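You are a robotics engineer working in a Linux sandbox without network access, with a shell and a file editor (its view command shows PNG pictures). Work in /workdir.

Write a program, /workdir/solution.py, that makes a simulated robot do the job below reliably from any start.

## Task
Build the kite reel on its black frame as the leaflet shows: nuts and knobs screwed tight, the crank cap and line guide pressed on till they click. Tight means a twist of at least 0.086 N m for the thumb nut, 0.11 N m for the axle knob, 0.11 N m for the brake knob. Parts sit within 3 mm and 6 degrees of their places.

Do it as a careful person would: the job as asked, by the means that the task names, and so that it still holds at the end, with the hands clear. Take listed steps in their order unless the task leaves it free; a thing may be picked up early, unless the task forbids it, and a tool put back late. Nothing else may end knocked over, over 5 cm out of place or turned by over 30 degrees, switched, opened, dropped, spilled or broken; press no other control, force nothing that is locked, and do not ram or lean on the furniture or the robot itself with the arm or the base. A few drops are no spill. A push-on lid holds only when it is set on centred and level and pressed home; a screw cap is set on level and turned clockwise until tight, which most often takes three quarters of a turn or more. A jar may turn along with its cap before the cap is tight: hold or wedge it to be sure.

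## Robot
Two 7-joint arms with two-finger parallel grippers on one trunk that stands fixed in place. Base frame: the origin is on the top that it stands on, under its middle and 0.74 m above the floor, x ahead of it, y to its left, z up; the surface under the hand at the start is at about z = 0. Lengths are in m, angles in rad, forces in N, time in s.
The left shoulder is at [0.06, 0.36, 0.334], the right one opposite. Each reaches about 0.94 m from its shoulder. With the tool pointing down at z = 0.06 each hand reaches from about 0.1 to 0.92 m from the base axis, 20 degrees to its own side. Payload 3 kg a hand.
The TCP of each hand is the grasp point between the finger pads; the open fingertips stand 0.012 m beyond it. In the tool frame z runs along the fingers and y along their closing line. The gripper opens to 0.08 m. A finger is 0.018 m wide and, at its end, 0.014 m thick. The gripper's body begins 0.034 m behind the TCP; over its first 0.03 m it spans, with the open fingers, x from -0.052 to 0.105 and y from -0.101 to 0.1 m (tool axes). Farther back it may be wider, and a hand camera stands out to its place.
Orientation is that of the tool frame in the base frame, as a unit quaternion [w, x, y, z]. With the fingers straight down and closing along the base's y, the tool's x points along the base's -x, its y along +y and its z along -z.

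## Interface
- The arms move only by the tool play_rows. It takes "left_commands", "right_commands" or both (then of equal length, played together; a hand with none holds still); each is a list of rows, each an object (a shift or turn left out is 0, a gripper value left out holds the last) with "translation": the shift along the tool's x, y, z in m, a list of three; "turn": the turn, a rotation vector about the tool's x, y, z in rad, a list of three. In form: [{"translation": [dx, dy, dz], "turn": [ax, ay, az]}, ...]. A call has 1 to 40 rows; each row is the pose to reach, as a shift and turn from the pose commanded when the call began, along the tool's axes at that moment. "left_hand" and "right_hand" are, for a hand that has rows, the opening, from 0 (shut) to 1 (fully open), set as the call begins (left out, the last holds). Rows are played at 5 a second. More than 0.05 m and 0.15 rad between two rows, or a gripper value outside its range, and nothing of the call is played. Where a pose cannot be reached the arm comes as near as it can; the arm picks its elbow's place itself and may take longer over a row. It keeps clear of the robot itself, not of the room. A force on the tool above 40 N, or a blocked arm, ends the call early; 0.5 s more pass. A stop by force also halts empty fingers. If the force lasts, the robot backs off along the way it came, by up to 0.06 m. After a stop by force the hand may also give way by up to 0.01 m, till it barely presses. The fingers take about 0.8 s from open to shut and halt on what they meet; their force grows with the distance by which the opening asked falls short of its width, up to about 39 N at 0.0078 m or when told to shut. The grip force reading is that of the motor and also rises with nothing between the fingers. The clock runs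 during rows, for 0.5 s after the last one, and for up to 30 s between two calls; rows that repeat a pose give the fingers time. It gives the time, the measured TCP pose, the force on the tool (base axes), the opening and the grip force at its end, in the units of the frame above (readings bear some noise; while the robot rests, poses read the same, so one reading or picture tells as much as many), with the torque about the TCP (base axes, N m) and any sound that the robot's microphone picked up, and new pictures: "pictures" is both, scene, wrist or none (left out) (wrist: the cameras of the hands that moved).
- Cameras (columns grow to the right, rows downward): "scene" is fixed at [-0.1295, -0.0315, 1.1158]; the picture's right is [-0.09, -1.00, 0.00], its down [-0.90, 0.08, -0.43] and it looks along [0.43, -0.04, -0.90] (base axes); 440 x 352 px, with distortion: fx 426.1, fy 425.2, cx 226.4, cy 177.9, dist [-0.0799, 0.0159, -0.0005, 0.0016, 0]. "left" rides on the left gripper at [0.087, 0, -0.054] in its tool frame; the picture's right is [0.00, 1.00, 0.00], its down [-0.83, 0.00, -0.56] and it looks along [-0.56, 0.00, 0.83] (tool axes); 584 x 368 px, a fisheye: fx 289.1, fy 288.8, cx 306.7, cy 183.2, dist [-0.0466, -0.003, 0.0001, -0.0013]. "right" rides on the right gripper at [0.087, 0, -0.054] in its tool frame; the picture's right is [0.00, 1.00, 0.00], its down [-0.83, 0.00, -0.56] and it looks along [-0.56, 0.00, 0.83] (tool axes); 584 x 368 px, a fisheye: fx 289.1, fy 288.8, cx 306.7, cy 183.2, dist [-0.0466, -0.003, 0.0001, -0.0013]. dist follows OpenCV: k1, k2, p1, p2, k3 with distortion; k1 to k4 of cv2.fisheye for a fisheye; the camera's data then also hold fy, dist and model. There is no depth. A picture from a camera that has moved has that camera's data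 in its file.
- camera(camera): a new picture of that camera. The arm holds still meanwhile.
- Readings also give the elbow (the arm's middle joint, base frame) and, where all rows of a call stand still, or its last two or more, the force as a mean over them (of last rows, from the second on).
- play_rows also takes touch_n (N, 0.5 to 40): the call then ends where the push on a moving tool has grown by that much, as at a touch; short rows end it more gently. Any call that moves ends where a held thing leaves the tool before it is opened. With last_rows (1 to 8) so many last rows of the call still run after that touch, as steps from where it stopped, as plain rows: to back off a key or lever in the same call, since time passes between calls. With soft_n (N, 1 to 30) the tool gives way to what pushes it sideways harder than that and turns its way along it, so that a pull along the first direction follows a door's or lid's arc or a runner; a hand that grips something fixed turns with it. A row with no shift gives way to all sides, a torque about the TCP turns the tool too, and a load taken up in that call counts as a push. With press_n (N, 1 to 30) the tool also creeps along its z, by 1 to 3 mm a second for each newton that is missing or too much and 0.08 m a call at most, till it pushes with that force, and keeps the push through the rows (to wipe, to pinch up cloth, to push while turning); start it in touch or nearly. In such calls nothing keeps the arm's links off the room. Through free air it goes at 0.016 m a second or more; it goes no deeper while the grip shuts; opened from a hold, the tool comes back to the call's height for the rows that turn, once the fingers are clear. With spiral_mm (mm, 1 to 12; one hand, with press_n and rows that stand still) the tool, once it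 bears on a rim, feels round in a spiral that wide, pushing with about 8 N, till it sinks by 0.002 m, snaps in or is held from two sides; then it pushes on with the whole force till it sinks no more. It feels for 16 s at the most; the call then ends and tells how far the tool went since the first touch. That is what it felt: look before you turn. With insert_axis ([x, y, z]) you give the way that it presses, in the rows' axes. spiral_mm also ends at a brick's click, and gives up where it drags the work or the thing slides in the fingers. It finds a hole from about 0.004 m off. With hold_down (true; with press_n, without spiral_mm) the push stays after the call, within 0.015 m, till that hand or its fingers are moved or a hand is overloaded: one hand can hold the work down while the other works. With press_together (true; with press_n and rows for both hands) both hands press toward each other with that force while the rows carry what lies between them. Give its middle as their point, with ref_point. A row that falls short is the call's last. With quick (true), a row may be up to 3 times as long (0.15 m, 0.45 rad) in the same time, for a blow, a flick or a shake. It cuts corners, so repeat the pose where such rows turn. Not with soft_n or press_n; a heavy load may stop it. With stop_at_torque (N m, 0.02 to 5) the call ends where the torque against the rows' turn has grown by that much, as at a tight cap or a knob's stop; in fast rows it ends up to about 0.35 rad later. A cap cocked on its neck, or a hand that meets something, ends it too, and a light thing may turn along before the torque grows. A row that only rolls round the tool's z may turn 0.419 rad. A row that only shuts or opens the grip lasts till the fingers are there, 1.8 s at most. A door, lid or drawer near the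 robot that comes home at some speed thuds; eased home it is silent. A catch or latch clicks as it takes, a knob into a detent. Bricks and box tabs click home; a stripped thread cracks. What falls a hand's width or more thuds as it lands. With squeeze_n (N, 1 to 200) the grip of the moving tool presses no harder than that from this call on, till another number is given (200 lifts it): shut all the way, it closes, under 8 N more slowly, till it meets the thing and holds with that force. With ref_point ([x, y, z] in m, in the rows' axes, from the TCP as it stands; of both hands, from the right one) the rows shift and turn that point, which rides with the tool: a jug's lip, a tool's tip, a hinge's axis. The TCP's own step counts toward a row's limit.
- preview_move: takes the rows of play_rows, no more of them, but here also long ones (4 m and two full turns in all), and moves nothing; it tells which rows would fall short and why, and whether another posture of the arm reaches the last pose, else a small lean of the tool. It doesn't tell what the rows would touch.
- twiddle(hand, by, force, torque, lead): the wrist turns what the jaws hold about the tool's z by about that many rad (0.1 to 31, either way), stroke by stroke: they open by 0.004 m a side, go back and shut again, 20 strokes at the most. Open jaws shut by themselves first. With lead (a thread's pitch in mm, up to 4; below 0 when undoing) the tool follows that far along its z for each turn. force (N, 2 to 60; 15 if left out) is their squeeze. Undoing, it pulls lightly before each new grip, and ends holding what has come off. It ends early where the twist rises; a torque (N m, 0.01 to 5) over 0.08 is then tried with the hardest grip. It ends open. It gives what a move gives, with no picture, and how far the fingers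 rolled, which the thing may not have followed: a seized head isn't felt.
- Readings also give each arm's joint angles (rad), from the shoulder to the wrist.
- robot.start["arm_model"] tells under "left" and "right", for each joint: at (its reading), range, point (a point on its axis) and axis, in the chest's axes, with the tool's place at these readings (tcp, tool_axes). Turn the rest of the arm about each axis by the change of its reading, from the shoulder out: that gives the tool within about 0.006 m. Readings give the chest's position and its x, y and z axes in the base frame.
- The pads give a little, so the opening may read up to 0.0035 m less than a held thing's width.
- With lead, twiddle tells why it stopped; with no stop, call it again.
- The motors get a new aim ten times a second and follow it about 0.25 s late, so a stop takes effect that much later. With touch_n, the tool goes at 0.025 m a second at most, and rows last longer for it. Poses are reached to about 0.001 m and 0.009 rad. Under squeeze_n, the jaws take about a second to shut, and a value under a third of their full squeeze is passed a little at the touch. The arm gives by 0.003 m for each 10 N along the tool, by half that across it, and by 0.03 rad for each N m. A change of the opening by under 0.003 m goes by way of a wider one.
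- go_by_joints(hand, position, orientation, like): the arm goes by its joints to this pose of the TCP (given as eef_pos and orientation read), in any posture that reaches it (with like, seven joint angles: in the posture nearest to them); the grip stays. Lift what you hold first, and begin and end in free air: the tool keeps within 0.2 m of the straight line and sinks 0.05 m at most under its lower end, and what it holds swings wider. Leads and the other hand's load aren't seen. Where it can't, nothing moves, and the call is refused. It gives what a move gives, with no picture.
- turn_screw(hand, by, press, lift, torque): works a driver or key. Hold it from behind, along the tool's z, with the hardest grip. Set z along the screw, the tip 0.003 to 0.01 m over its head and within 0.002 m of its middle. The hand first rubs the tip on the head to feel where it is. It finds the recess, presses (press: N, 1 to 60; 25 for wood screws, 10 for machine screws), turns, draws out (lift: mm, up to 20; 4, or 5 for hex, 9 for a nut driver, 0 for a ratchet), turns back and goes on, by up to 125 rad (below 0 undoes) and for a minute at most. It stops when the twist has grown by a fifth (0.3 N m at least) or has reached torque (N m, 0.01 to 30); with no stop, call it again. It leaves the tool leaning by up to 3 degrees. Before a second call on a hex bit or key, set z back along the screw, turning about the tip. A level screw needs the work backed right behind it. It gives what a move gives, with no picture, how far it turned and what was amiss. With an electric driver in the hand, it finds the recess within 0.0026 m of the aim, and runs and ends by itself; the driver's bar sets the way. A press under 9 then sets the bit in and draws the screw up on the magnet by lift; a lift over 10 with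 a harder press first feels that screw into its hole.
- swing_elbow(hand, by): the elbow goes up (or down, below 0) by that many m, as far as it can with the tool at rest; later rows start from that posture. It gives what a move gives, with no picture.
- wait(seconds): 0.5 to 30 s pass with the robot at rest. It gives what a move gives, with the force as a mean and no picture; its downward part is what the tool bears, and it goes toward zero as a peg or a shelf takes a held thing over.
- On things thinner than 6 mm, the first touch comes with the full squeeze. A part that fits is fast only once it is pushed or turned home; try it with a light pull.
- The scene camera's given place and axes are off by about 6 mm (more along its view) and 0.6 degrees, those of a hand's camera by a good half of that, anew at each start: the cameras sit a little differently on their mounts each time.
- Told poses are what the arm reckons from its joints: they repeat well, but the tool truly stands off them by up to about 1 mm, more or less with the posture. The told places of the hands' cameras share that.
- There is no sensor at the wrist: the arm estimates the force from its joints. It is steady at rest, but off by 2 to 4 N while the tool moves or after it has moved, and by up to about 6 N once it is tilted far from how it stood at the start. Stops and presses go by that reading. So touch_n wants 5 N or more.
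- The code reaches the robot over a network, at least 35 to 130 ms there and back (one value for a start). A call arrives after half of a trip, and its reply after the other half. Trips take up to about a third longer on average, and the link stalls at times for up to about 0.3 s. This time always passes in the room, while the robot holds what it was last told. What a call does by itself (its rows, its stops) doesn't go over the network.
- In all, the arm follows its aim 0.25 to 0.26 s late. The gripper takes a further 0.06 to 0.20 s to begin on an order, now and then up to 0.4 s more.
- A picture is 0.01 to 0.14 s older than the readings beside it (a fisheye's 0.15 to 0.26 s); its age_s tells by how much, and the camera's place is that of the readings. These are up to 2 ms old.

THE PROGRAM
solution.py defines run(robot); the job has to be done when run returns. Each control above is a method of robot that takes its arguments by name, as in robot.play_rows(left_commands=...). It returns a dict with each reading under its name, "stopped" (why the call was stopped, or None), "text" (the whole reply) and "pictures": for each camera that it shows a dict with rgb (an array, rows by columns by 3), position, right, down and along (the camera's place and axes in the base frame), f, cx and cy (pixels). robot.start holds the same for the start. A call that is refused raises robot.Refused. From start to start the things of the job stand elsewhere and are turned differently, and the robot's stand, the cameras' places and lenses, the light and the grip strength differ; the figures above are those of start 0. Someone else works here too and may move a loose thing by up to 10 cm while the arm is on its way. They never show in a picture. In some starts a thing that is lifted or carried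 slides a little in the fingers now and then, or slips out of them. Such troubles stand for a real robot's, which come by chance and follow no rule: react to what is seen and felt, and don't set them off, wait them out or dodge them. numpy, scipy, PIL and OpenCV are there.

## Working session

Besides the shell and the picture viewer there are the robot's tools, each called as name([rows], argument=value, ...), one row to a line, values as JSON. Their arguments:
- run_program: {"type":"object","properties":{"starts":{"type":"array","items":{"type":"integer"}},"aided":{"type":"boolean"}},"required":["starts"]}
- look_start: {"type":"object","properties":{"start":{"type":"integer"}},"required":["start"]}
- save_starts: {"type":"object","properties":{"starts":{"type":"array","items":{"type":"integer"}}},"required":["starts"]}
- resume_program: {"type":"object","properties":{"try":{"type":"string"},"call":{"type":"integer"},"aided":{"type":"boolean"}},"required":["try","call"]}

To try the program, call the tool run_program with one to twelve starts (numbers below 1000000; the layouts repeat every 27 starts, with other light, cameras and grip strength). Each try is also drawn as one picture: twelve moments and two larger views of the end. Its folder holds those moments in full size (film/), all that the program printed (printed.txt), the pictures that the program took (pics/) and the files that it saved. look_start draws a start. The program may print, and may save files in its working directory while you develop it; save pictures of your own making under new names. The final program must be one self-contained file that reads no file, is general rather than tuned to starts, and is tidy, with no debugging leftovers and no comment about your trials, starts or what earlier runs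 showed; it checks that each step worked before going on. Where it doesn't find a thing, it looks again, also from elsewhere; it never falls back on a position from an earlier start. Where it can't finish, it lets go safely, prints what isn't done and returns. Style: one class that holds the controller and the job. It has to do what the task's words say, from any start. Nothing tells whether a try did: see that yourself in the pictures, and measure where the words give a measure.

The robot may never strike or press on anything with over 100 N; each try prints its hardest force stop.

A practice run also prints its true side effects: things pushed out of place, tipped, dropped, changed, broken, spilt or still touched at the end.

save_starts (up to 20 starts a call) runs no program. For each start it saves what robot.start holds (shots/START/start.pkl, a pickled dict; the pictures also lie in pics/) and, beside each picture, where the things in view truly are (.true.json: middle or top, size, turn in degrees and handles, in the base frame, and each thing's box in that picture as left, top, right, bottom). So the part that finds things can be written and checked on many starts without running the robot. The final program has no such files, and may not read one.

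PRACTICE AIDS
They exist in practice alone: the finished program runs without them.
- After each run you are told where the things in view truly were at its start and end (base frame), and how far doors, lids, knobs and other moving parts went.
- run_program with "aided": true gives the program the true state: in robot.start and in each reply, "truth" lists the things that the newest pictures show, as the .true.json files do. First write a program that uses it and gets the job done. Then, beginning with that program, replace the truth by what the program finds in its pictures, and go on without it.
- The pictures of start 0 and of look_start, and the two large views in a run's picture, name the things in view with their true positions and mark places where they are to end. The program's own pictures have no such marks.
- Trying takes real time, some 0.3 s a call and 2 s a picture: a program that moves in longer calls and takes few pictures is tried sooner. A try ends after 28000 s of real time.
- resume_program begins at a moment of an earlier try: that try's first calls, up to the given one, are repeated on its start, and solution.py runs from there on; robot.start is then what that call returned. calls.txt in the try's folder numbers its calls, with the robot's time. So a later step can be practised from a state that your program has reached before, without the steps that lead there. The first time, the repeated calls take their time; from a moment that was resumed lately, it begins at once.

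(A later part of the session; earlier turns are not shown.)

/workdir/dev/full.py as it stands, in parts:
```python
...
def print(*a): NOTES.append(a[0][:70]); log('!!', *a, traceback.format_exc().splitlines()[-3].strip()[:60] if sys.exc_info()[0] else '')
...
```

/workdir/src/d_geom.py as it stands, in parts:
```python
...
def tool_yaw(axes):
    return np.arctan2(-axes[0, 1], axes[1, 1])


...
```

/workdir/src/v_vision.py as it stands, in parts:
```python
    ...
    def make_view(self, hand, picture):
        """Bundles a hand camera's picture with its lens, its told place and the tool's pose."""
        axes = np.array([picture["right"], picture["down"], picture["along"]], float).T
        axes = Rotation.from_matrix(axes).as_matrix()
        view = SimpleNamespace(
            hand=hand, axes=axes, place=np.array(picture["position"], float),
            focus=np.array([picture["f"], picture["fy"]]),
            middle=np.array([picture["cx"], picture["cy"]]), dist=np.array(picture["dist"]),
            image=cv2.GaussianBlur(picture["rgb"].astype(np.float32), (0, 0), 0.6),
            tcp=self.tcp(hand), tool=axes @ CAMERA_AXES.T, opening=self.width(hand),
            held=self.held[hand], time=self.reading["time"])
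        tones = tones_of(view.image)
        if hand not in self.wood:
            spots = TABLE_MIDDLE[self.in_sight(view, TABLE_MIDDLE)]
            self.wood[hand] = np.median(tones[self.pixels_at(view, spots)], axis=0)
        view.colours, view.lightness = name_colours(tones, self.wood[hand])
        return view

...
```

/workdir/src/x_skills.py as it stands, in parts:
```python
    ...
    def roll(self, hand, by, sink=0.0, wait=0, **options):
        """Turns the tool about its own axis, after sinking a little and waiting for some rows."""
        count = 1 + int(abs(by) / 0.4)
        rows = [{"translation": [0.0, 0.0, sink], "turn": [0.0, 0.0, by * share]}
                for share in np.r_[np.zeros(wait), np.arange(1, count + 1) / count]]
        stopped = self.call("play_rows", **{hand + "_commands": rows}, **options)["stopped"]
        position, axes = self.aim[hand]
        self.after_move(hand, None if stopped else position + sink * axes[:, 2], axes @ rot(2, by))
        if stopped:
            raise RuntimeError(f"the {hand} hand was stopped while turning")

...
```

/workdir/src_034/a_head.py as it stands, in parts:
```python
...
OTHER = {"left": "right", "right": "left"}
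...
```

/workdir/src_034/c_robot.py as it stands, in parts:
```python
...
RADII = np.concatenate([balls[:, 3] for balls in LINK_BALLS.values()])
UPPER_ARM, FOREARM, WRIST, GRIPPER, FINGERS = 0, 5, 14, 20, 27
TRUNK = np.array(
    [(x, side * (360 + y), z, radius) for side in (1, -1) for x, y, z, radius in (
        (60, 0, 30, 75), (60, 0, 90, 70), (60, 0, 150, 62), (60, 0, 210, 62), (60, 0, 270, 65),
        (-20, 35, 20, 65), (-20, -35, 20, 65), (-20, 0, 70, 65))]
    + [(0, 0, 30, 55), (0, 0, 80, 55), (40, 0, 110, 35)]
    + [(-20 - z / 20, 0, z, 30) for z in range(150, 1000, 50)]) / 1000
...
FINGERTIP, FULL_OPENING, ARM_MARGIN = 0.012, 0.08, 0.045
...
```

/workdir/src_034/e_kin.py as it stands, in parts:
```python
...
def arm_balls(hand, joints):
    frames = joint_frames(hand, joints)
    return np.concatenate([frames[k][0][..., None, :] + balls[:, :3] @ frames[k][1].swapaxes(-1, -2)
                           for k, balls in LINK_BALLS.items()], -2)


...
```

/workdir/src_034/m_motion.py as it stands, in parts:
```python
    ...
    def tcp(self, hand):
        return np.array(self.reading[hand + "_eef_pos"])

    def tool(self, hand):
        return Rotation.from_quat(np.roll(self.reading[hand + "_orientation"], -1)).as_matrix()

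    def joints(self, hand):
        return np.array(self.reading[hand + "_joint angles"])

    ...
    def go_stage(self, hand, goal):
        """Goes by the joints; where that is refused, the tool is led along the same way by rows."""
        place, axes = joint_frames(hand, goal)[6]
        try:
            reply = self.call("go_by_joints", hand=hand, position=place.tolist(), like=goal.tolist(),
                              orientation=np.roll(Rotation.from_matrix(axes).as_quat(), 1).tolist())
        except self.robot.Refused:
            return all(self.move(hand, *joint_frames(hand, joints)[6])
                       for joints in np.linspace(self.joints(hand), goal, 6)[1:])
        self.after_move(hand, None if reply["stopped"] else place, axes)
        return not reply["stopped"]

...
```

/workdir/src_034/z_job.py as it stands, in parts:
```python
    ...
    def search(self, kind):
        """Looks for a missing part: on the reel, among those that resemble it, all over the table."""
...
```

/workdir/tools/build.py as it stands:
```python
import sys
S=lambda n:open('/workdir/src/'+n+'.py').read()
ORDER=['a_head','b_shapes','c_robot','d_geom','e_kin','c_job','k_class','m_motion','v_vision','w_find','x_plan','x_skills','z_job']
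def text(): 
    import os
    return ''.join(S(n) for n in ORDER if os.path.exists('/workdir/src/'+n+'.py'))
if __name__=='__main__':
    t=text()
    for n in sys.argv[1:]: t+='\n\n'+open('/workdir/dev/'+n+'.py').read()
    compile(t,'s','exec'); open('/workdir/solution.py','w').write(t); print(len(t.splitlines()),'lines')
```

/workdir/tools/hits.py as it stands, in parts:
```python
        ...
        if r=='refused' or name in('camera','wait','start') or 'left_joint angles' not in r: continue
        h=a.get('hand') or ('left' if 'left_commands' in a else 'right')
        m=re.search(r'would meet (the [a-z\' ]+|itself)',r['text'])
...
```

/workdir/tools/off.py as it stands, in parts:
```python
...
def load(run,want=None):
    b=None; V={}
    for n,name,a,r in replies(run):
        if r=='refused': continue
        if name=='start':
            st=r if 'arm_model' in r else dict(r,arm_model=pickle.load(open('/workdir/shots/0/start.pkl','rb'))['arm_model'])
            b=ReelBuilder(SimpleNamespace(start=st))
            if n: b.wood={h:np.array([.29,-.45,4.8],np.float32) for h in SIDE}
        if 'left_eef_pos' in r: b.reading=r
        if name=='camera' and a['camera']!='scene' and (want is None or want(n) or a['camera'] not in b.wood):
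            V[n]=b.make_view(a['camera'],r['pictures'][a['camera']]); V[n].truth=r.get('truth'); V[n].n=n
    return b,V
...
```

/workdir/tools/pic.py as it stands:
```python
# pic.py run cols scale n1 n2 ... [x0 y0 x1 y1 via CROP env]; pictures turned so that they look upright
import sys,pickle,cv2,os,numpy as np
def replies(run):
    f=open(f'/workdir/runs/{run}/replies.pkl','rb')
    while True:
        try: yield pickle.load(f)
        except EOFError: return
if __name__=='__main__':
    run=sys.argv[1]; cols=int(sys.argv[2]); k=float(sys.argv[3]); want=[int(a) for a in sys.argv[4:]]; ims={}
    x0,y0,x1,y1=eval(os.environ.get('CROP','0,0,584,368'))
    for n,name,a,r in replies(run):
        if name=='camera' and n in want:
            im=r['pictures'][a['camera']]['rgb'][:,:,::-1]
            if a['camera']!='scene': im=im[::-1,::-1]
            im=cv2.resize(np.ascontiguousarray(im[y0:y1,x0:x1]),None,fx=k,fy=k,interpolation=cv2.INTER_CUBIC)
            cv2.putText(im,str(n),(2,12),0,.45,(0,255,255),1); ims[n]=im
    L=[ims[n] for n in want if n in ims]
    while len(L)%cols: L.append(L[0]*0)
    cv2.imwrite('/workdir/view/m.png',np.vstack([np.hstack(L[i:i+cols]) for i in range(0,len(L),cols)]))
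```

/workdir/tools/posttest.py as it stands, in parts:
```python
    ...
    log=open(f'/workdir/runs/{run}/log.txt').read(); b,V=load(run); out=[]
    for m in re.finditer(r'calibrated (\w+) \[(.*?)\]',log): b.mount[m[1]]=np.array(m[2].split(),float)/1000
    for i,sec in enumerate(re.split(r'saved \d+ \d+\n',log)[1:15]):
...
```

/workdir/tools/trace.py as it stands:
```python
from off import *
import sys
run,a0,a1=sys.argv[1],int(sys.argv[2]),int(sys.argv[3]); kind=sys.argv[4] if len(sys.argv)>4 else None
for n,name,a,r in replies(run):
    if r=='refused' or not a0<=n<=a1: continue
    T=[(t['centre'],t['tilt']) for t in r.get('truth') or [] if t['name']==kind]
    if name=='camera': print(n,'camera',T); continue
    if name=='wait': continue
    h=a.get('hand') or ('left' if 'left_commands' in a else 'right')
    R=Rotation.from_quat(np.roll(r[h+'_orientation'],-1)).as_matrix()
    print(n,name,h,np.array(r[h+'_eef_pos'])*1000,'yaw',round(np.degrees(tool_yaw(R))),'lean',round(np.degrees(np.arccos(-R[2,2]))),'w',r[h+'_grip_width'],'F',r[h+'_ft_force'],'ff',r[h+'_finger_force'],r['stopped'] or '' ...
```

```bash
cd /workdir/tools; cat > t8.py <<'E'
from off import *
def near(h,j,oj):
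    B=arm_balls(h,j); C=np.vstack([TRUNK[:,:3],arm_balls(OTHER[h],oj)]); S=np.r_[TRUNK[:,3],RADII+ARM_MARGIN]
    D=np.linalg.norm(B[:,None]-C,axis=-1)-RADII[:,None]-S; D[:FOREARM]=9; D[FINGERS:]=9
    o=np.dstack(np.unravel_index(np.argsort(D.ravel())[:4],D.shape))[0]
    E=np.linalg.norm(B[WRIST:FINGERS,None]-B[:FOREARM],axis=-1)-RADII[WRIST:FINGERS,None]-RADII[:FOREARM]
    return ' '.join(f'[{D[i,k]*1000:.0f}: {i}@{(B[i]*1000).round().astype(int)} vs {k if k<len(TRUNK) else "arm%d"%(k-len(TRUNK))}]' for i,k in o)+f' self {E.min()*1000:.0f}'
for run,ns in (('034_start87',(363,364,365,369)),('034_start99',(284,285,286,301))):
    for n,name,a,r in replies(run):
        if r=='refused':
            if n in ns: print('  refused',np.array(a['like']),np.array(a['position']),near(a['hand'],np.array(a['like']),last[OTHER[a['hand']]+'_joint angles']))
            continue
        if 'left_eef_pos' in r: last=r
        if n in ns and name in('play_rows','go_by_joints'):
            h=a.get('hand') or ('left' if 'left_commands' in a else 'right')
            print(run,n,name,h,np.array(r[h+'_eef_pos'])*1000,np.array(r[h+'_joint angles']),np.array(r[OTHER[h]+'_joint angles']),'\n     ',near(h,r[h+'_joint angles'],r[OTHER[h]+'_joint angles']))
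print(np.array(pickle.load(open('/workdir/shots/0/start.pkl','rb'))['arm_model']['left']['range']).T)
E
python3 t8.py; grep -n "REFUSED" -A1 ../runs/034_start103/log.txt | cut -c1-250 | sed -n '1,12p;28,60p'
```

```text
034_start87 363 go_by_joints left [375.8 -39.9 139. ] [ 0.38  0.24  0.57  2.39 -1.1   0.64 -1.7 ] [-1.17  0.15 -0.23  1.91  0.    1.24 -0.3 ] 
      [159: 15@[264 -62 361] vs arm0] [174: 16@[286 -58 317] vs arm0] [177: 18@[ 299 -104  234] vs arm0] [200: 17@[313 -52 263] vs arm0] self 274
034_start87 364 go_by_joints left [  11.7 -231.7  170.4] [ 0.29  1.06  1.16  2.15 -2.23  0.15 -2.12] [-1.17  0.15 -0.23  1.91  0.    1.24 -0.3 ] 
      [22: 25@[   6 -241  274] vs arm1] [23: 20@[  98 -223  211] vs arm0] [24: 25@[   6 -241  274] vs arm0] [38: 13@[ 184 -152  307] vs arm0] self 263
034_start87 365 play_rows left [  11.6 -231.7  167. ] [ 0.29  1.07  1.16  2.14 -2.24  0.15 -2.12] [-1.17  0.15 -0.23  1.91  0.    1.24 -0.3 ] 
      [23: 25@[   7 -241  270] vs arm1] [25: 25@[   7 -241  270] vs arm0] [25: 20@[  98 -223  208] vs arm0] [38: 13@[ 185 -152  304] vs arm0] self 263
034_start87 369 play_rows left [  11.8 -231.8  167.3] [ 0.29  1.07  1.16  2.14 -2.24  0.15 -2.12] [-1.17  0.15 -0.23  1.91  0.    1.24 -0.3 ] 
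      [24: 25@[   6 -241  270] vs arm1] [26: 25@[   6 -241  270] vs arm0] [26: 20@[  97 -223  207] vs arm0] [38: 13@[ 184 -152  303] vs arm0] self 263
034_start99 284 play_rows left [263.  449.4 142.8] [-0.63  0.03  0.41  2.68 -0.24  1.38  0.38] [-1.1  -0.3   0.    2.2   0.    1.24 -0.3 ] 
      [124: 25@[262 408 238] vs 4] [126: 25@[262 408 238] vs 3] [142: 25@[262 408 238] vs 2] [164: 25@[262 408 238] vs 1] self 130
034_start99 285 play_rows left [220.8 397.9 121.6] [-0.49  0.19  0.51  2.71 -0.3   1.46  0.4 ] [-1.1  -0.3   0.    2.2   0.    1.24 -0.3 ] 
      [89: 25@[231 361 218] vs 3] [93: 25@[231 361 218] vs 4] [101: 25@[231 361 218] vs 2] [110: 20@[269 316 122] vs 1] self 107
034_start99 286 play_rows left [191.5 368.5 117.8] [-0.43  0.28  0.62  2.74 -0.34  1.5   0.39] [-1.1  -0.3   0.    2.2   0.    1.24 -0.3 ] 
      [67: 25@[207 333 213] vs 3] [74: 25@[207 333 213] vs 4] [76: 20@[221 278 117] vs 1] [78: 21@[235 308 127] vs 1] self 89
034_start99 301 play_rows right [ 87.9 226.6  49.6] [ 1.34  0.58  0.16  2.1  -2.63  0.38 -0.43] [-1.71  0.15  0.31  1.9   0.01  1.24 -0.31] 
      [14: 15@[ 42  53 223] vs 20] [17: 15@[ 42  53 223] vs 21] [35: 16@[ 51  87 188] vs 18] [35: 15@[ 42  53 223] vs 19] self 301
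[[-2.86 -1.73 -2.86  0.1  -2.86 -0.58 -3.65]
 [ 2.86  1.73  2.86  3.04  2.86  3.12  2.08]]
174:   REFUSED go_by_joints it found no way there; nothing moved
175-   #701 play_rows {} [ 277.1 -396.4  172.7] F [0.0, 1.3, -1.1] T [-0.15, -0.14, 0.12] w 0.0305 left hand out of reach, approached as far as the arm can: row 5 (row 5: the arm would meet the other arm; short by 0.012 m and 0.017 rad)
176:   REFUSED go_by_joints it found no way there; nothing moved
177-   #702 play_rows {} [ 277.2 -396.3  172.8] F [0.0, 1.6, -1.0] T [-0.18, -0.17, 0.14] w 0.0305 left hand out of reach, approached as far as the arm can: row 1 (row 1: the arm would meet the other arm; short by 0.021 m and 0.035 rad)
178:   REFUSED go_by_joints it found no way there; nothing moved
179-   #703 play_rows {} [ 277.2 -396.3  172.7] F [0.0, 1.7, -0.9] T [-0.21, -0.14, 0.18] w 0.0305 left hand out of reach, approached as far as the arm can: row 1 (row 1: the arm would meet the other arm; short by 0.021 m and 0.035 rad)
180:   REFUSED go_by_joints it found no way there; nothing moved
181-   #704 play_rows {} [ 268.6 -395.4  162.3] F [-0.2, -0.1, -0.7] T [0.0, -0.3, 0.2] w 0.0305 left hand out of reach, approached as far as the arm can: row 9 (row 9: the arm would meet the other arm; short by 0.003 m and 0.14 rad)
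--
183:   REFUSED go_by_joints it found no way there; nothing moved
184-   #714 play_rows {} [ 275.8 -397.6  174.1] F [-0.4, 1.1, -1.4] T [-0.13, -0.14, -0.09] w 0.0305 left hand out of reach, approached as far as the arm can: row 4 (row 4: the arm would meet the other arm; short by 0.01 m and 0.035 rad)
185:   REFUSED go_by_joints it found no way there; nothing moved
--
202:   REFUSED go_by_joints it found no way there; nothing moved
203-  RESTS [795, 805, 811] thumb nut [ 232.74 -144.91    0.  ] [-0.  0.  0.] 0.79 ([0.232, -0.145, 0.009], -93.0, 0) #811 t1117 r837
--
217:   REFUSED go_by_joints it found no way there; nothing moved
218-   #915 play_rows {'touch_n': 6} [216.9  18.8  20.7] F [-0.6, 1.1, 0.7] T [-0.05, -0.13, 0.18] w 0.0175 
--
308:   REFUSED go_by_joints it found no way there; nothing moved
309-   #1480 play_rows {} [ 273.7 -396.2  172.1] F [-0.6, 0.1, -0.5] T [-0.1, 0.09, 0.11] w 0.0328 left hand out of reach, approached as far as the arm can: row 3 (row 3: the arm would meet the other arm; short by 0.011 m and 0.035 rad)
--
319:   REFUSED go_by_joints it found no way there; nothing moved
320-   #1506 play_rows {} [ 272.7 -395.8  172.1] F [0.4, 0.8, 0.0] T [-0.23, 0.03, 0.07] w 0.0328 left hand out of reach, approached as far as the arm can: row 3 (row 3: the arm would meet the other arm; short by 0.01 m and 0.035 rad)
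```

```bash
cd /workdir/runs; sed -n '151,169p;219,262p' 034_start103/log.txt | cut -c1-230; echo; sed -n '175,250p' 034_start100/log.txt | grep -v "    fit " | cut -c1-200
```

```text
== step 6 thumb nut #622 t804 r630
    fit measure_reel [627] [ 0.64  0.52 -0.34  4.39] 0.77
  reel right [337.43 139.28] 100.4 [([0.335, 0.139, 0.052], -259.0), ([0.336, 0.139, 0.083], -259.0)] #627 t809 r634
    fit measure_post [635, 639] [-0.96 -0.   -0.84  0.  ] 0.72
    fit measure_post [635, 639] [ 0.01  0.   -0.87  0.  ] 0.7
    fit measure_post [635, 639] [0.29 0.07 0.5  0.  ] 0.76
  post stud 1 [ 0.79 -1.43  0.5   0.  ] #639 t824 r645
 pick thumb nut [ 426.21 -126.88    0.      0.  ] right yaw 15 lean 0.0 open 0.033 #639 t824 r645
    fit find_again [647, 651] [ 0.4   0.07 -0.15  0.  ] 0.75
   #653 play_rows {'touch_n': 10} [ 427.  -128.1   17.8] F [0.9, 0.4, 0.5] T [-0.08, 0.16, 0.12] w 0.0328 
    fit seen_in_hand [656] [-0.42  0.02  0.    0.  ] 0.8
    in hand [-0.65 -0.13 17.95] (array([0.95, 0.36, 8.8 ]), 0)
  held [ 427.02 -127.55    0.      0.  ] ([0.426, -0.128, 0.009], 74.0) offset [-0.09  0.   17.95] seen [-0.65 -0.13 17.95] w 0.018 #658 t847 r660
    fit seen_in_hand [662] [ 0.43 -0.45  0.    0.  ] 0.77
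    in hand [ 1.41 -0.04 17.95] (array([0.67, 0.4 , 9.4 ]), 0)
   #665 play_rows {'touch_n': 6} [300.1 152.2  89.3] F [0.2, 0.1, 1.8] T [-0.03, 0.02, -0.01] w 0.018 stopped in row 6 (right hand): TOUCH
  lower to 66.5 foot 71.3
    fit inspect [674, 678] [ 0.77 -0.74  2.28  0.  ] 0.21
!! Trying again: the thumb nut is not on its stud 1. File "solution.py", line 1611, in inspect
  RESTS [926, 932, 938] thumb nut [221.05  19.09   0.  ] [-0.  0.  0.] 0.77 ([0.222, 0.019, 0.009], -45.0, 0) #938 t1309 r1005
    fit measure_reel [943] [-0.25  0.47 -0.34 -3.04] 0.82
  reel left [335.05 138.7 ] 100.0 [([0.336, 0.139, 0.052], -260.0), ([0.336, 0.139, 0.083], -260.0)] #943 t1316 r1010
    fit measure_post [955, 959] [ 0.53 -0.34 -0.36  0.  ] 0.84
    fit measure_post [955, 959] [ 0.2   0.1  -0.22  0.  ] 0.85
    fit measure_post [955, 959] [-0.31  0.1  -0.21  0.  ] 0.89
  post stud 1 [ 2.69 -0.4  -0.21  0.  ] #959 t1339 r1024
 pick thumb nut [221.05  19.09   0.    -0.08] right yaw 15 lean 0.0 open 0.033 #959 t1339 r1024
    fit find_again [967, 971] [-0.11  0.17 -0.08  0.  ] 0.75
   #973 play_rows {'touch_n': 10} [223.   19.6  18.5] F [-0.4, -0.6, 0.3] T [0.14, -0.07, -0.04] w 0.033 
    fit seen_in_hand [976] [0.25 0.   0.   0.  ] 0.67
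    in hand [-0.1  -0.06 18.78] (array([0.94, 0.67, 9.7 ]), 0)
  held [222.94  19.26   0.    -0.08] ([0.222, 0.02, 0.009], -45.0) offset [ 0.15  0.   18.78] seen [-0.1  -0.06 18.78] w 0.0177 #978 t1362 r1039
    fit seen_in_hand [982] [ 0.59 -0.24  0.    0.  ] 0.7
    in hand [ 1.73 -0.31 18.78] (array([ 1.26, -0.35,  9.8 ]), 0)
   #984 play_rows {'touch_n': 6} [299.2 153.2  90.1] F [-0.6, 0.7, 1.6] T [-0.01, -0.07, 0.03] w 0.0177 stopped in row 6 (right hand): TOUCH
  lower to 65.8 foot 71.3
   #985 play_rows {'press_n': 10, 'spiral_mm': 2} [301.5 150.9  81.3] F [0.3, 0.4, 2.4] T [-0.1, -0.03, 0.01] w 0.0177 the right tool went since the first touch: [0.0023, -0.0029, -0.0082] | stopped in row 2 (right hand): it sank 
   #987 play_rows {'touch_n': 6} [301.2 150.7  84.3] F [-0.9, 0.0, 0.3] T [-0.12, -0.15, -0.09] w 0.0177 
  lower to 65.8 foot 65.5
    fit inspect [996, 1000] [-0.92  0.29 -1.62  0.  ] 0.17
!! Trying again: the thumb nut is not on its stud 1. File "solution.py", line 1611, in inspect
== step 6 thumb nut #1003 t1403 r1109
 search thumb nut #1003 t1403 r1109
    fit measure_reel [1007] [ 0.77  0.67 -0.5  -6.2 ] 0.78
  reel right [336.82 139.37] 100.1 [([0.335, 0.139, 0.052], -260.0), ([0.335, 0.139, 0.083], -260.0)] #1007 t1409 r1116
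  RESTS [1016, 1023, 1030] thumb nut [310.71 150.02  64.  ] [0. 0. 0.] 0.75 ([0.311, 0.15, 0.072], 99.0, 0) #1030 t1443 r1143
 pick thumb nut [310.71 150.02  64.     0.01] left yaw -30 lean -0.35 open 0.026 #1030 t1443 r1145
    fit find_again [1038, 1042] [0.6  0.2  0.41 0.  ] 0.77
   #1051 play_rows {'touch_n': 10} [311.2 149.9  84.4] F [-1.0, 1.3, -0.7] T [-0.41, -0.06, 0.09] w 0.0255 
  held [310.31 150.22  64.     0.01] ([0.311, 0.15, 0.072], 99.0) offset [-6.01 -0.   19.09] seen 0.0 w 0.0175 #1054 t1472 r1170
 put aside #1054 t1472 r1170
   #1060 play_rows {'touch_n': 6} [220.4  18.6  20.6] F [0.2, 0.6, 0.0] T [0.02, 0.14, 0.01] w 0.0175 stopped in row 7 (left hand): TOUCH
  RESTS [1070, 1076, 1082] thumb nut [220.14  19.95   0.  ] [-0.  0.  0.] 0.78 ([0.221, 0.02, 0.009], 39.0, 0) #1082 t1513 r1207
    fit measure_reel [1087] [ -0.38   0.5   -0.41 -16.9 ] 0.79
  reel left [334.43 138.87] 100.5 [([0.335, 0.139, 0.052], -260.0), ([0.335, 0.139, 0.083], -260.0)] #1087 t1520 r1212
    fit measure_post [1095, 1099] [-0.23  0.51 -0.57  0.  ] 0.9
    fit measure_post [1095, 1099] [ 0.19  0.04 -0.49  0.  ] 0.9
    fit measure_post [1095, 1099] [ 0.68 -0.45 -0.48  0.  ] 0.9
  post stud 1 [-0.32  0.55 -0.48  0.  ] #1099 t1533 r1222
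 pick thumb nut [ 232.74 -144.91    0.     -0.02] left yaw 15 lean 0.0 open 0.033 #1099 t1533 r1222
    fit find_again [1109, 1113] [-0.24 -0.21  0.44  0.  ] 0.69
   #1116 play_rows {'touch_n': 10} [ 230.8 -145.2   18.5] F [-0.5, 1.1, 0.4] T [-0.16, 0.07, 0.15] w 0.0328 
    fit seen_in_hand [1119] [ 0.2  -0.33  0.    0.  ] 0.52

== step 7 thumb nut #798 t1092 r995
  reel left [333.94 -10.47] 93.9 [([0.334, -0.011, 0.052], -266.0), ([0.334, -0.011, 0.083], -267.0)] #803 t1096 r999
  post stud 2 [ 1.35 -0.04 -0.29  0.  ] #820 t1122 r1013
 pick thumb nut [200.73   0.05   0.     0.  ] right yaw 0 lean 0.0 open 0.033 #820 t1122 r1013
   #834 play_rows {'touch_n': 10} [201.7   1.   18.9] F [0.5, -2.0, 1.2] T [0.18, 0.0, 0.03] w 0.033 
    in hand [ 0.09  0.4  18.67] (array([ 0.7,  0.1, 10.1]), 0)
  held [201.92   0.52   0.     0.  ] ([0.201, 0.001, 0.009], -52.0) offset [-0.18  0.   18.67] seen [ 0.09  0.4  18.67] w 0.0179 #839 t1146 r1029
    in hand [-0.14 -0.94 18.67] (array([ 0.1 ,  0.38, 10.7 ]), 0)
   #845 play_rows {'touch_n': 6} [338.  -50.6  87.5] F [-0.8, -3.1, 0.5] T [0.29, 0.04, 0.13] w 0.0178 stopped in row 6 (right hand): TOUCH
  lower to 65.7 foot 68.8
!! Trying again: the thumb nut is not on its stud 2. File "solution.py", line 1611, in inspect
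== step 7 thumb nut #861 t1169 r1051
 search thumb nut #861 t1169 r1051
  reel left [334.66 -10.15] 99.5 [([0.335, -0.011, 0.052], -260.0), ([0.335, -0.011, 0.083], -261.0)] #868 t1183 r1059
  RESTS [877] thumb nut [ 192.27 -519.42    0.  ] [0. 0. 0.] 0.9 ([0.191, -0.52, 0.009], 110.0, 0) #877 t1200 r1071
 search thumb nut #954 t1322 r1158
  reel left [334.56 -10.27] 99.3 [([0.335, -0.011, 0.052], -260.0), ([0.335, -0.011, 0.083], -261.0)] #959 t1330 r1165
 search thumb nut #1039 t1456 r1249
  reel left [334.49 -10.4 ] 99.5 [([0.335, -0.011, 0.052], -260.0), ([0.335, -0.011, 0.083], -261.0)] #1044 t1464 r1256
 search thumb nut #1124 t1589 r1341
  reel left [334.17 -10.25] 99.5 [([0.335, -0.011, 0.052], -260.0), ([0.335, -0.011, 0.083], -261.0)] #1129 t1597 r1347
 search thumb nut #1209 t1725 r1430
  reel left [334.66 -10.25] 99.6 [([0.335, -0.011, 0.052], -260.0), ([0.335, -0.011, 0.083], -261.0)] #1214 t1733 r1436
 search thumb nut #1294 t1860 r1515
  reel left [334.46 -10.27] 99.3 [([0.335, -0.011, 0.052], -260.0), ([0.335, -0.011, 0.083], -261.0)] #1299 t1869 r1521
 search thumb nut #1379 t1996 r1603
  reel left [334.35 -10.36] 99.5 [([0.335, -0.011, 0.052], -260.0), ([0.335, -0.011, 0.083], -261.0)] #1384 t2004 r1609
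 search thumb nut #1464 t2130 r1687
  reel left [334.59 -10.23] 99.5 [([0.335, -0.011, 0.052], -260.0), ([0.335, -0.011, 0.083], -261.0)] #1469 t2138 r1693
 search thumb nut #1549 t2265 r1768
  reel left [334.75 -10.29] 99.5 [([0.335, -0.011, 0.052], -260.0), ([0.335, -0.011, 0.083], -261.0)] #1554 t2274 r1774
 search thumb nut #1634 t2403 r1848
  reel left [334.4  -10.35] 99.3 [([0.335, -0.011, 0.052], -260.0), ([0.335, -0.011, 0.083], -261.0)] #1639 t2412 r1854
 search thumb nut #1719 t2542 r1930
  reel left [334.34 -10.12] 99.5 [([0.335, -0.011, 0.052], -260.0), ([0.335, -0.011, 0.083], -261.0)] #1724 t2551 r1936
 search thumb nut #1804 t2679 r2012
  reel left [334.51 -10.36] 99.5 [([0.335, -0.011, 0.052], -260.0), ([0.335, -0.011, 0.083], -261.0)] #1809 t2688 r2018
 search thumb nut #1889 t2818 r2094
  reel left [334.43 -10.24] 99.3 [([0.335, -0.011, 0.052], -260.0), ([0.335, -0.011, 0.083], -261.0)] #1894 t2826 r2100
 search thumb nut #1974 t2956 r2177
  reel left [334.33 -10.35] 99.4 [([0.335, -0.011, 0.052], -260.0), ([0.335, -0.011, 0.083], -261.0)] #1979 t2965 r2184
 search thumb nut #2059 t3093 r2255
  reel left [334.53 -10.42] 99.6 [([0.335, -0.011, 0.052], -260.0), ([0.335, -0.011, 0.083], -261.0)] #2064 t3102 r2261
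!! Trying again: the thumb nut does not stay upright. File "solution.py", line 1789, in tidy_up
== step 7 thumb nut #2067 t3106 r2265
 search thumb nut #2146 t3236 r2338
  reel right [335.97  -9.87] 99.8 [([0.335, -0.011, 0.052], -260.0), ([0.335, -0.011, 0.083], -261.0)] #2154 t3251 r2348
 search thumb nut #2230 t3370 r2417
  reel right [335.96  -9.69] 99.8 [([0.335, -0.011, 0.052], -260.0), ([0.335, -0.011, 0.083], -261.0)] #2239 t3387 r2427
 search thumb nut #2316 t3506 r2486
```

```bash
cd /workdir/runs; sed -n '189,193p;250,300p' 034_start100/log.txt | grep -v "    fit meas" | cut -c1-200; cd ../tools; python3 trace.py 034_start100 842 862 "thumb nut" | cut -c1-260
```

```text
    in hand [-0.14 -0.94 18.67] (array([ 0.1 ,  0.38, 10.7 ]), 0)
   #845 play_rows {'touch_n': 6} [338.  -50.6  87.5] F [-0.8, -3.1, 0.5] T [0.29, 0.04, 0.13] w 0.0178 stopped in row 6 (right hand): TOUCH
  lower to 65.7 foot 68.8
    fit inspect [854, 858] [ 0.06  0.14 -0.04  0.  ] 0.24
!! Trying again: the thumb nut is not on its stud 2. File "solution.py", line 1611, in inspect
  reel right [335.65  -9.66] 99.8 [([0.335, -0.011, 0.052], -260.0), ([0.335, -0.011, 0.083], -261.0)] #2325 t3521 r2494
 search thumb nut #2402 t3639 r2558
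  reel right [335.85  -9.9 ] 99.8 [([0.335, -0.011, 0.052], -260.0), ([0.335, -0.011, 0.083], -261.0)] #2411 t3656 r2567
 search thumb nut #2487 t3774 r2636
  reel right [335.63  -9.51] 99.8 [([0.335, -0.011, 0.052], -260.0), ([0.335, -0.011, 0.083], -261.0)] #2496 t3790 r2648
  RESTS [2502, 2508, 2514] thumb nut [345.52 -49.93  64.  ] [0. 0. 0.] 0.37 ([0.342, -0.05, 0.077], 47.0, 0) #2514 t3814 r2665
 pick thumb nut [345.52 -49.93  64.     0.03] left yaw -75 lean 0.0 open 0.026 #2514 t3814 r2672
    fit find_again [2527, 2531] [0.05 0.35 1.43 0.  ] 0.35
   #2540 play_rows {'touch_n': 10} [341.8 -50.4  83.9] F [0.7, -0.3, 1.1] T [0.1, 0.11, 0.13] w 0.0259 
  held [341.57 -50.57  64.     0.03] ([0.342, -0.05, 0.077], 47.0) offset [-0.23  0.   18.57] seen 0.0 w 0.0182 #2543 t3862 r2700
 put aside #2543 t3862 r2700
   #2549 play_rows {'touch_n': 6} [199.9  -0.4  15.3] F [0.8, 0.5, 1.7] T [-0.15, 0.03, 0.44] w 0.0182 
  RESTS [2562, 2568, 2574] thumb nut [200.82   0.31  -0.  ] [-0.  0.  0.] 0.79 ([0.2, -0.001, 0.009], 93.0, 0) #2574 t3911 r2731
  reel right [336.11 -10.05] 100.1 [([0.335, -0.011, 0.052], -260.0), ([0.335, -0.011, 0.083], -261.0)] #2579 t3922 r2738
  post stud 2 [-1.11  0.34  0.15  0.  ] #2595 t3946 r2751
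 pick thumb nut [200.82   0.31  -0.    -0.1 ] left yaw -30 lean 0.0 open 0.033 #2595 t3946 r2751
    fit find_again [2603, 2607] [-0.4   0.75  0.66  0.  ] 0.63
   #2611 play_rows {'touch_n': 10} [199.4  -0.2  17.9] F [0.5, -0.8, 0.7] T [-0.07, -0.02, 0.05] w 0.0333 
    fit seen_in_hand [2614] [ 0.41 -0.13  0.    0.  ] 0.64
    in hand [-0.51  0.09 17.34] (array([-1.13, -0.54,  9.  ]), 0)
  held [199.42   0.06  -0.    -0.1 ] ([0.2, -0.001, 0.009], 93.0) offset [-0.09  0.   17.34] seen [-0.51  0.09 17.34] w 0.0182 #2616 t3971 r2766
    fit seen_in_hand [2620] [0.06 0.15 0.   0.  ] 0.61
    in hand [-0.12  1.07 17.34] (array([-0.34,  1.28,  8.8 ]), 0)
   #2626 play_rows {'touch_n': 6} [342.7 -50.4  85.6] F [0.7, -1.5, 0.7] T [0.06, 0.03, 0.17] w 0.0182 stopped in row 7 (left hand): TOUCH
  lower to 66.1 foot 68.3
    fit inspect [2635, 2639] [-0.39 -0.46 -0.24  0.  ] 0.65
  fitted thumb nut [342.78 -49.08  68.76] ([0.343, -0.05, 0.077], [0.069, 0.086], 44.0, 0) #2639 t3994 r2785
   #2643 play_rows {'touch_n': 10} [343.  -49.   87.1] F [0.9, -0.1, 0.9] T [-0.08, 0.19, 0.25] w 0.0272 
  twists [0.06, 0.01, 0.05, -0.03, -0.01, -0.01, -0.07, 0.09, -0.04, 0.01, -0.02, -0.03, 0.01, 0.03, -0.02, 0.0, -0.06, 0.01, 0.03, 0.04, -0.09, 0.1, 0.03, -0.04, 0.07, 0.06, 0.0, 0.23, 0.18, 0.15, 0.
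    fit inspect [2743, 2747] [-0.21 -0.06 -0.16  0.  ] 0.63
  fitted thumb nut [339.96 -48.69  63.84] ([0.34, -0.049, 0.072], [0.064, 0.081], 12.0, 0) #2747 t4180 r3021
saved 8 2747
== step 8 thumb nut #2747 t4180 r3021
  reel left [334.48  -8.84] 96.9 [([0.335, -0.009, 0.052], -263.0), ([0.335, -0.009, 0.083], -264.0)] #2752 t4186 r3026
 pick thumb nut [ 192.27 -519.42    0.      0.  ] right yaw -45 lean -0.6 open 0.033 #2752 t4186 r3033
    fit find_again [2762, 2766] [ 0.79 -0.09 -0.35  0.  ] 0.73
   #2768 play_rows {'touch_n': 10} [ 192.9 -520.7   21. ] F [-1.3, -4.7, 0.8] T [0.47, 0.04, -0.14] w 0.0328 
  held [ 192.05 -519.51    0.      0.  ] ([0.191, -0.52, 0.009], 110.0) offset [-10.99   0.    18.36] seen 0.0 w 0.0179 #2771 t4220 r3049
 put aside #2771 t4220 r3049
   #2778 play_rows {'touch_n': 6} [ 441.1 -282.1   20.8] F [1.1, -2.8, 2.6] T [0.23, 0.28, -0.09] w 0.0179 stopped in row 8 (right hand): TOUCH
843 camera [([0.337, -0.051, 0.096], 0), ([0.298, 0.007, 0.072], 0)]
844 play_rows right [337.8 -50.6  96.7] yaw 94 lean 0 w 0.0178 F [-1.2, -1.0, 0.0] ff 20.9  [([0.338, -0.051, 0.086], 0), ([0.298, 0.007, 0.072], 0)]
845 play_rows right [338.  -50.6  87.5] yaw 94 lean 0 w 0.0178 F [-0.8, -3.1, 0.5] ff 21.3 stopped in row 6 (right hand): the force on the tool changed by as much as was asked; the commanded pose now lies on the row's line, as far along as the tool got [([0.33
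846 play_rows right [338.  -50.4  87.6] yaw 94 lean 0 w 0.0178 F [-0.7, -2.8, 0.0] ff 20.9  [([0.338, -0.051, 0.077], 1), ([0.298, 0.006, 0.073], 0)]
847 play_rows right [338.  -50.4  87.5] yaw 94 lean 0 w 0.0277 F [-0.8, -2.3, -0.6] ff 0.0  [([0.342, -0.05, 0.077], 0), ([0.297, 0.003, 0.072], 0)]
848 play_rows right [338.3 -50.  107.4] yaw 94 lean 0 w 0.0277 F [-0.3, -1.6, -1.5] ff 0.0  [([0.342, -0.05, 0.077], 0), ([0.297, 0.003, 0.072], 0)]
849 play_rows right [338.2 -51.3 134.6] yaw 94 lean 0 w 0.0277 F [-1.1, -0.8, -2.7] ff 0.0  [([0.342, -0.05, 0.077], 0), ([0.297, 0.003, 0.072], 0)]
850 play_rows right [338.1 -50.8 134.6] yaw 94 lean 0 w 0.0597 F [-1.4, -1.8, -2.0] ff 0.1  [([0.342, -0.05, 0.077], 0), ([0.297, 0.003, 0.072], 0)]
851 play_rows right [336.5 -50.4 159.3] yaw 94 lean 0 w 0.0597 F [-0.5, -1.4, -2.2] ff 0.1  [([0.342, -0.05, 0.077], 0), ([0.297, 0.003, 0.072], 0)]
852 play_rows right [332.8  -0.9 159.8] yaw 94 lean 0 w 0.0597 F [0.3, -3.5, -0.8] ff 0.0  [([0.342, -0.05, 0.077], 0), ([0.297, 0.003, 0.072], 0)]
854 camera [([0.342, -0.05, 0.077], 0), ([0.297, 0.003, 0.072], 0)]
855 play_rows right [336.7 -51.1 159.7] yaw 94 lean 0 w 0.0597 F [-0.5, -0.2, -0.7] ff 0.1  [([0.342, -0.05, 0.077], 0), ([0.297, 0.003, 0.072], 0)]
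856 play_rows right [336.9 -50.8 134.4] yaw 94 lean 0 w 0.0597 F [-0.1, -2.3, -0.4] ff 0.0  [([0.342, -0.05, 0.077], 0), ([0.297, 0.003, 0.072], 0)]
858 camera [([0.342, -0.05, 0.077], 0), ([0.297, 0.003, 0.072], 0)]
859 play_rows right [336.6 -50.8 170. ] yaw 94 lean 0 w 0.0597 F [0.6, -1.8, -2.6] ff 0.1  [([0.342, -0.05, 0.077], 0), ([0.297, 0.003, 0.072], 0)]
861 camera [([0.342, -0.05, 0.077], 0), ([0.297, 0.003, 0.072], 0)]
862 go_by_joints right [ 515.4 -419.7  280.1] yaw 24 lean 0 w 0.0597 F [0.0, -2.0, -1.0] ff 0.0  [([0.342, -0.05, 0.077], 0), ([0.297, 0.003, 0.072], 0)]
```

```bash
cd /workdir/tools; cat > t9.py <<'E'
from off import *
import glob,re,os
for d in sorted(glob.glob('/workdir/runs/03[134]_*')):
    run=os.path.basename(d); L=open(d+'/log.txt').read().splitlines(); ev=[]
    kind=None; post=None
    for i,l in enumerate(L):
        if l.startswith('== step'): kind=' '.join(l.split()[3:-3])
        if l.startswith('  post'): post=l
        if l.startswith('  lower to') and kind=='thumb nut' and "spiral" not in L[i-2]:
            n=int(re.search(r'#(\d+)',L[i-1])[1]); nxt=[x for x in L[i:i+8] if x.startswith(('  fitted','!!'))][0]
            ev.append((n,l.split()[-1],re.search(r'\[(.*?)\]',post)[1],nxt,'spiral' in L[i+1]))
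    if not ev: continue
    R={n:(a,r) for n,name,a,r in replies(run) if r!='refused' and name=='play_rows' and any(0<=e[0]-n<=1 for e in ev)}
    for n,foot,post,nxt,sp in ev:
        h='left' if 'left_commands' in R[n][0] else 'right'
        p0,p1=(np.array(R[k][1][h+'_eef_pos'])*1000 for k in (n-1,n))
        A=Rotation.from_quat(np.roll(R[n][1][h+'_orientation'],-1)).as_matrix()
        m=re.search(r'\[(.*?)\]',nxt) if nxt.startswith('  f') else None
        e=None if not m else np.array(m[1].split(),float)
        print(run[4:],h[0],'yaw%4d'%np.degrees(tool_yaw(A)),'foot',foot,'S' if sp else ' ','post',np.array(post.split(),float)[:3],'drift',(p1-p0)[:2],'nut-tcp(tool)',None if e is None else (np.r_[(e-p0)[:2],0]@A)[:2], None if e is None else e[2])
E
python3 t9.py
```

```text
start108 l yaw -20 foot 68.6   post [-0.37 -0.14 -0.33] drift [ 0.2 -0.8] nut-tcp(tool) [-1.35 -1.1 ] 68.8
start108 l yaw -83 foot 68.1   post [ 0.21  0.26 -0.12] drift [ 0.4 -0.2] nut-tcp(tool) [1.07 0.14] 69.28
start108 r yaw  33 foot 68.3   post [-0.19 -0.21  0.11] drift [1.3 0.4] nut-tcp(tool) [-0.33 -0.78] 68.76
start118 l yaw -19 foot 68.7   post [-0.4  -0.38  0.2 ] drift [-0.2 -0.1] nut-tcp(tool) [ 0.62 -0.17] 70.23
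start118 r yaw  98 foot 72.3 S post [ 0.14 -1.33  0.03] drift [ 0.8 -0.5] nut-tcp(tool) [-1.91 -0.59] 68.8
start118 r yaw  32 foot 71.0 S post [-0.   -0.29 -0.14] drift [ 0.4 -0.5] nut-tcp(tool) [ 1.29 -1.31] 68.36
start101 l yaw -20 foot 68.4   post [-0.36 -0.62 -0.39] drift [-0.6 -0.1] nut-tcp(tool) [-0.07 -0.49] 69.33
start101 l yaw -86 foot 68.5   post [ 0.22 -0.06 -0.29] drift [ 0.3 -0.3] nut-tcp(tool) [-0.68  0.54] 69.34
start101 r yaw  27 foot 68.7   post [ 0.18  0.53 -0.3 ] drift [0.4 0.4] nut-tcp(tool) [0.08 0.1 ] 69.32
start56 l yaw -20 foot 68.4   post [-0.21  1.09  0.08] drift [-0.7 -0.2] nut-tcp(tool) [0.99 0.04] 69.03
start56 l yaw -84 foot 67.7   post [-0.82  0.43 -0.08] drift [0.1 0.2] nut-tcp(tool) [ 1.2  -0.25] 69.49
start56 r yaw  29 foot 68.2   post [ 0.11  0.05 -0.6 ] drift [1.  0.5] nut-tcp(tool) [ 1.04 -0.1 ] 68.9
start68 r yaw 160 foot 71.6 S post [-0.07  0.05 -0.38] drift [-1.1  0.1] nut-tcp(tool) None None
start68 r yaw 155 foot 69.0   post [-0.37 -0.06 -0.21] drift [-0.4  1. ] nut-tcp(tool) [0.18 0.12] 68.72
start68 r yaw  93 foot 68.4   post [-0.42 -0.4  -0.19] drift [0.3 0.1] nut-tcp(tool) [-0.56  0.14] 68.82
start68 r yaw  27 foot 68.7   post [-0.76 -0.15 -0.44] drift [-0.3 -0.9] nut-tcp(tool) [ 0.21 -1.43] 68.85
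start76 r yaw 160 foot 67.8   post [ 0.7   0.74 -0.23] drift [-0.4  0.9] nut-tcp(tool) [-1.3 -1. ] 68.52
start76 l yaw -85 foot 71.8 S post [ 0.46 -0.15 -0.48] drift [0.1 0. ] nut-tcp(tool) [0.93 0.35] 69.05
start80 r yaw 159 foot 67.6   post [ 0.63  0.51 -0.41] drift [0.2 0.5] nut-tcp(tool) [ 0.01 -0.56] 68.84
start80 r yaw  93 foot 68.4   post [-0.62 -0.65 -0.4 ] drift [0.6 0.2] nut-tcp(tool) [-1.6   0.97] 68.69
start80 l yaw  24 foot 68.9   post [-0.16 -0.01 -0.1 ] drift [ 0.4 -0.6] nut-tcp(tool) [0.05 0.24] 68.37
start91 l yaw -18 foot 68.2   post [-0.51  1.33  0.08] drift [-0.2 -0.2] nut-tcp(tool) [-0.3  -0.64] 69.15
start91 l yaw -81 foot 68.1   post [-0.32  0.77  0.01] drift [ 0.2 -1.1] nut-tcp(tool) [-0.97 -0.31] 69.78
start91 r yaw  31 foot 68.2   post [-0.51 -1.59 -0.39] drift [0.9 0.6] nut-tcp(tool) [ 0.28 -0.66] 69.03
start100 l yaw -20 foot 67.7   post [-1.56 -0.7   0.04] drift [0.1 0. ] nut-tcp(tool) [-0.72 -0.08] 69.38
start100 r yaw  93 foot 68.8   post [ 1.35 -0.04 -0.29] drift [0.2 0. ] nut-tcp(tool) None None
start100 l yaw -79 foot 68.3   post [-1.11  0.34  0.15] drift [ 0.6 -1. ] nut-tcp(tool) [0.2  0.73] 68.76
start100 r yaw  36 foot 68.5   post [ 0.95 -0.09  0.12] drift [0.5 0.4] nut-tcp(tool) [0.18 0.11] 69.14
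start103 r yaw 160 foot 71.3   post [ 0.79 -1.43  0.5 ] drift [-0.5  1.1] nut-tcp(tool) None None
start103 r yaw 160 foot 71.3 S post [ 2.69 -0.4  -0.21] drift [-0.5  0.9] nut-tcp(tool) None None
start103 l yaw -19 foot 68.4   post [-0.32  0.55 -0.48] drift [ 0.2 -0.2] nut-tcp(tool) [-0.34 -0.54] 69.18
start103 r yaw 100 foot 68.2   post [ 0.2  -1.21 -0.  ] drift [0.  0.3] nut-tcp(tool) [-0.54 -0.86] 69.23
start103 r yaw  37 foot 68.5   post [-0.21 -1.04  0.23] drift [-0.1  0.5] nut-tcp(tool) [ 0.11 -0.28] 69.1
start106 l yaw -19 foot 68.8   post [ 0.13 -0.34 -0.09] drift [-0.6 -0.1] nut-tcp(tool) [ 1.22 -0.48] 69.0
start106 l yaw -84 foot 68.5   post [ 0.07 -0.12 -0.33] drift [ 0.  -0.5] nut-tcp(tool) [0.16 0.05] 68.95
start106 l yaw-150 foot 68.5   post [ 0.84  0.23 -0.07] drift [-0.2 -1.1] nut-tcp(tool) [-0.98  2.23] 68.87
start86 r yaw 158 foot 68.3   post [ 0.68 -0.1  -0.41] drift [0.1 0.3] nut-tcp(tool) [-0.62  0.46] 68.84
start86 r yaw  97 foot 69.2   post [-0.48 -0.7  -0.39] drift [0.6 0.2] nut-tcp(tool) [0.39 0.65] 69.2
start86 l yaw  28 foot 68.6   post [0.38 0.61 0.01] drift [-0.2  0.4] nut-tcp(tool) [0.51 1.17] 69.15
start94 l yaw -20 foot 69.2   post [ 0.03 -0.   -0.13] drift [-0.1  0.2] nut-tcp(tool) [0.14 0.27] 68.78
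start94 l yaw -83 foot 68.5   post [ 0.03  0.18 -0.29] drift [ 0.8 -0.6] nut-tcp(tool) [1.13 0.09] 69.37
start94 r yaw  30 foot 68.4   post [-0.97 -0.76 -0.49] drift [1.  0.7] nut-tcp(tool) [ 0.35 -0.35] 68.98
```

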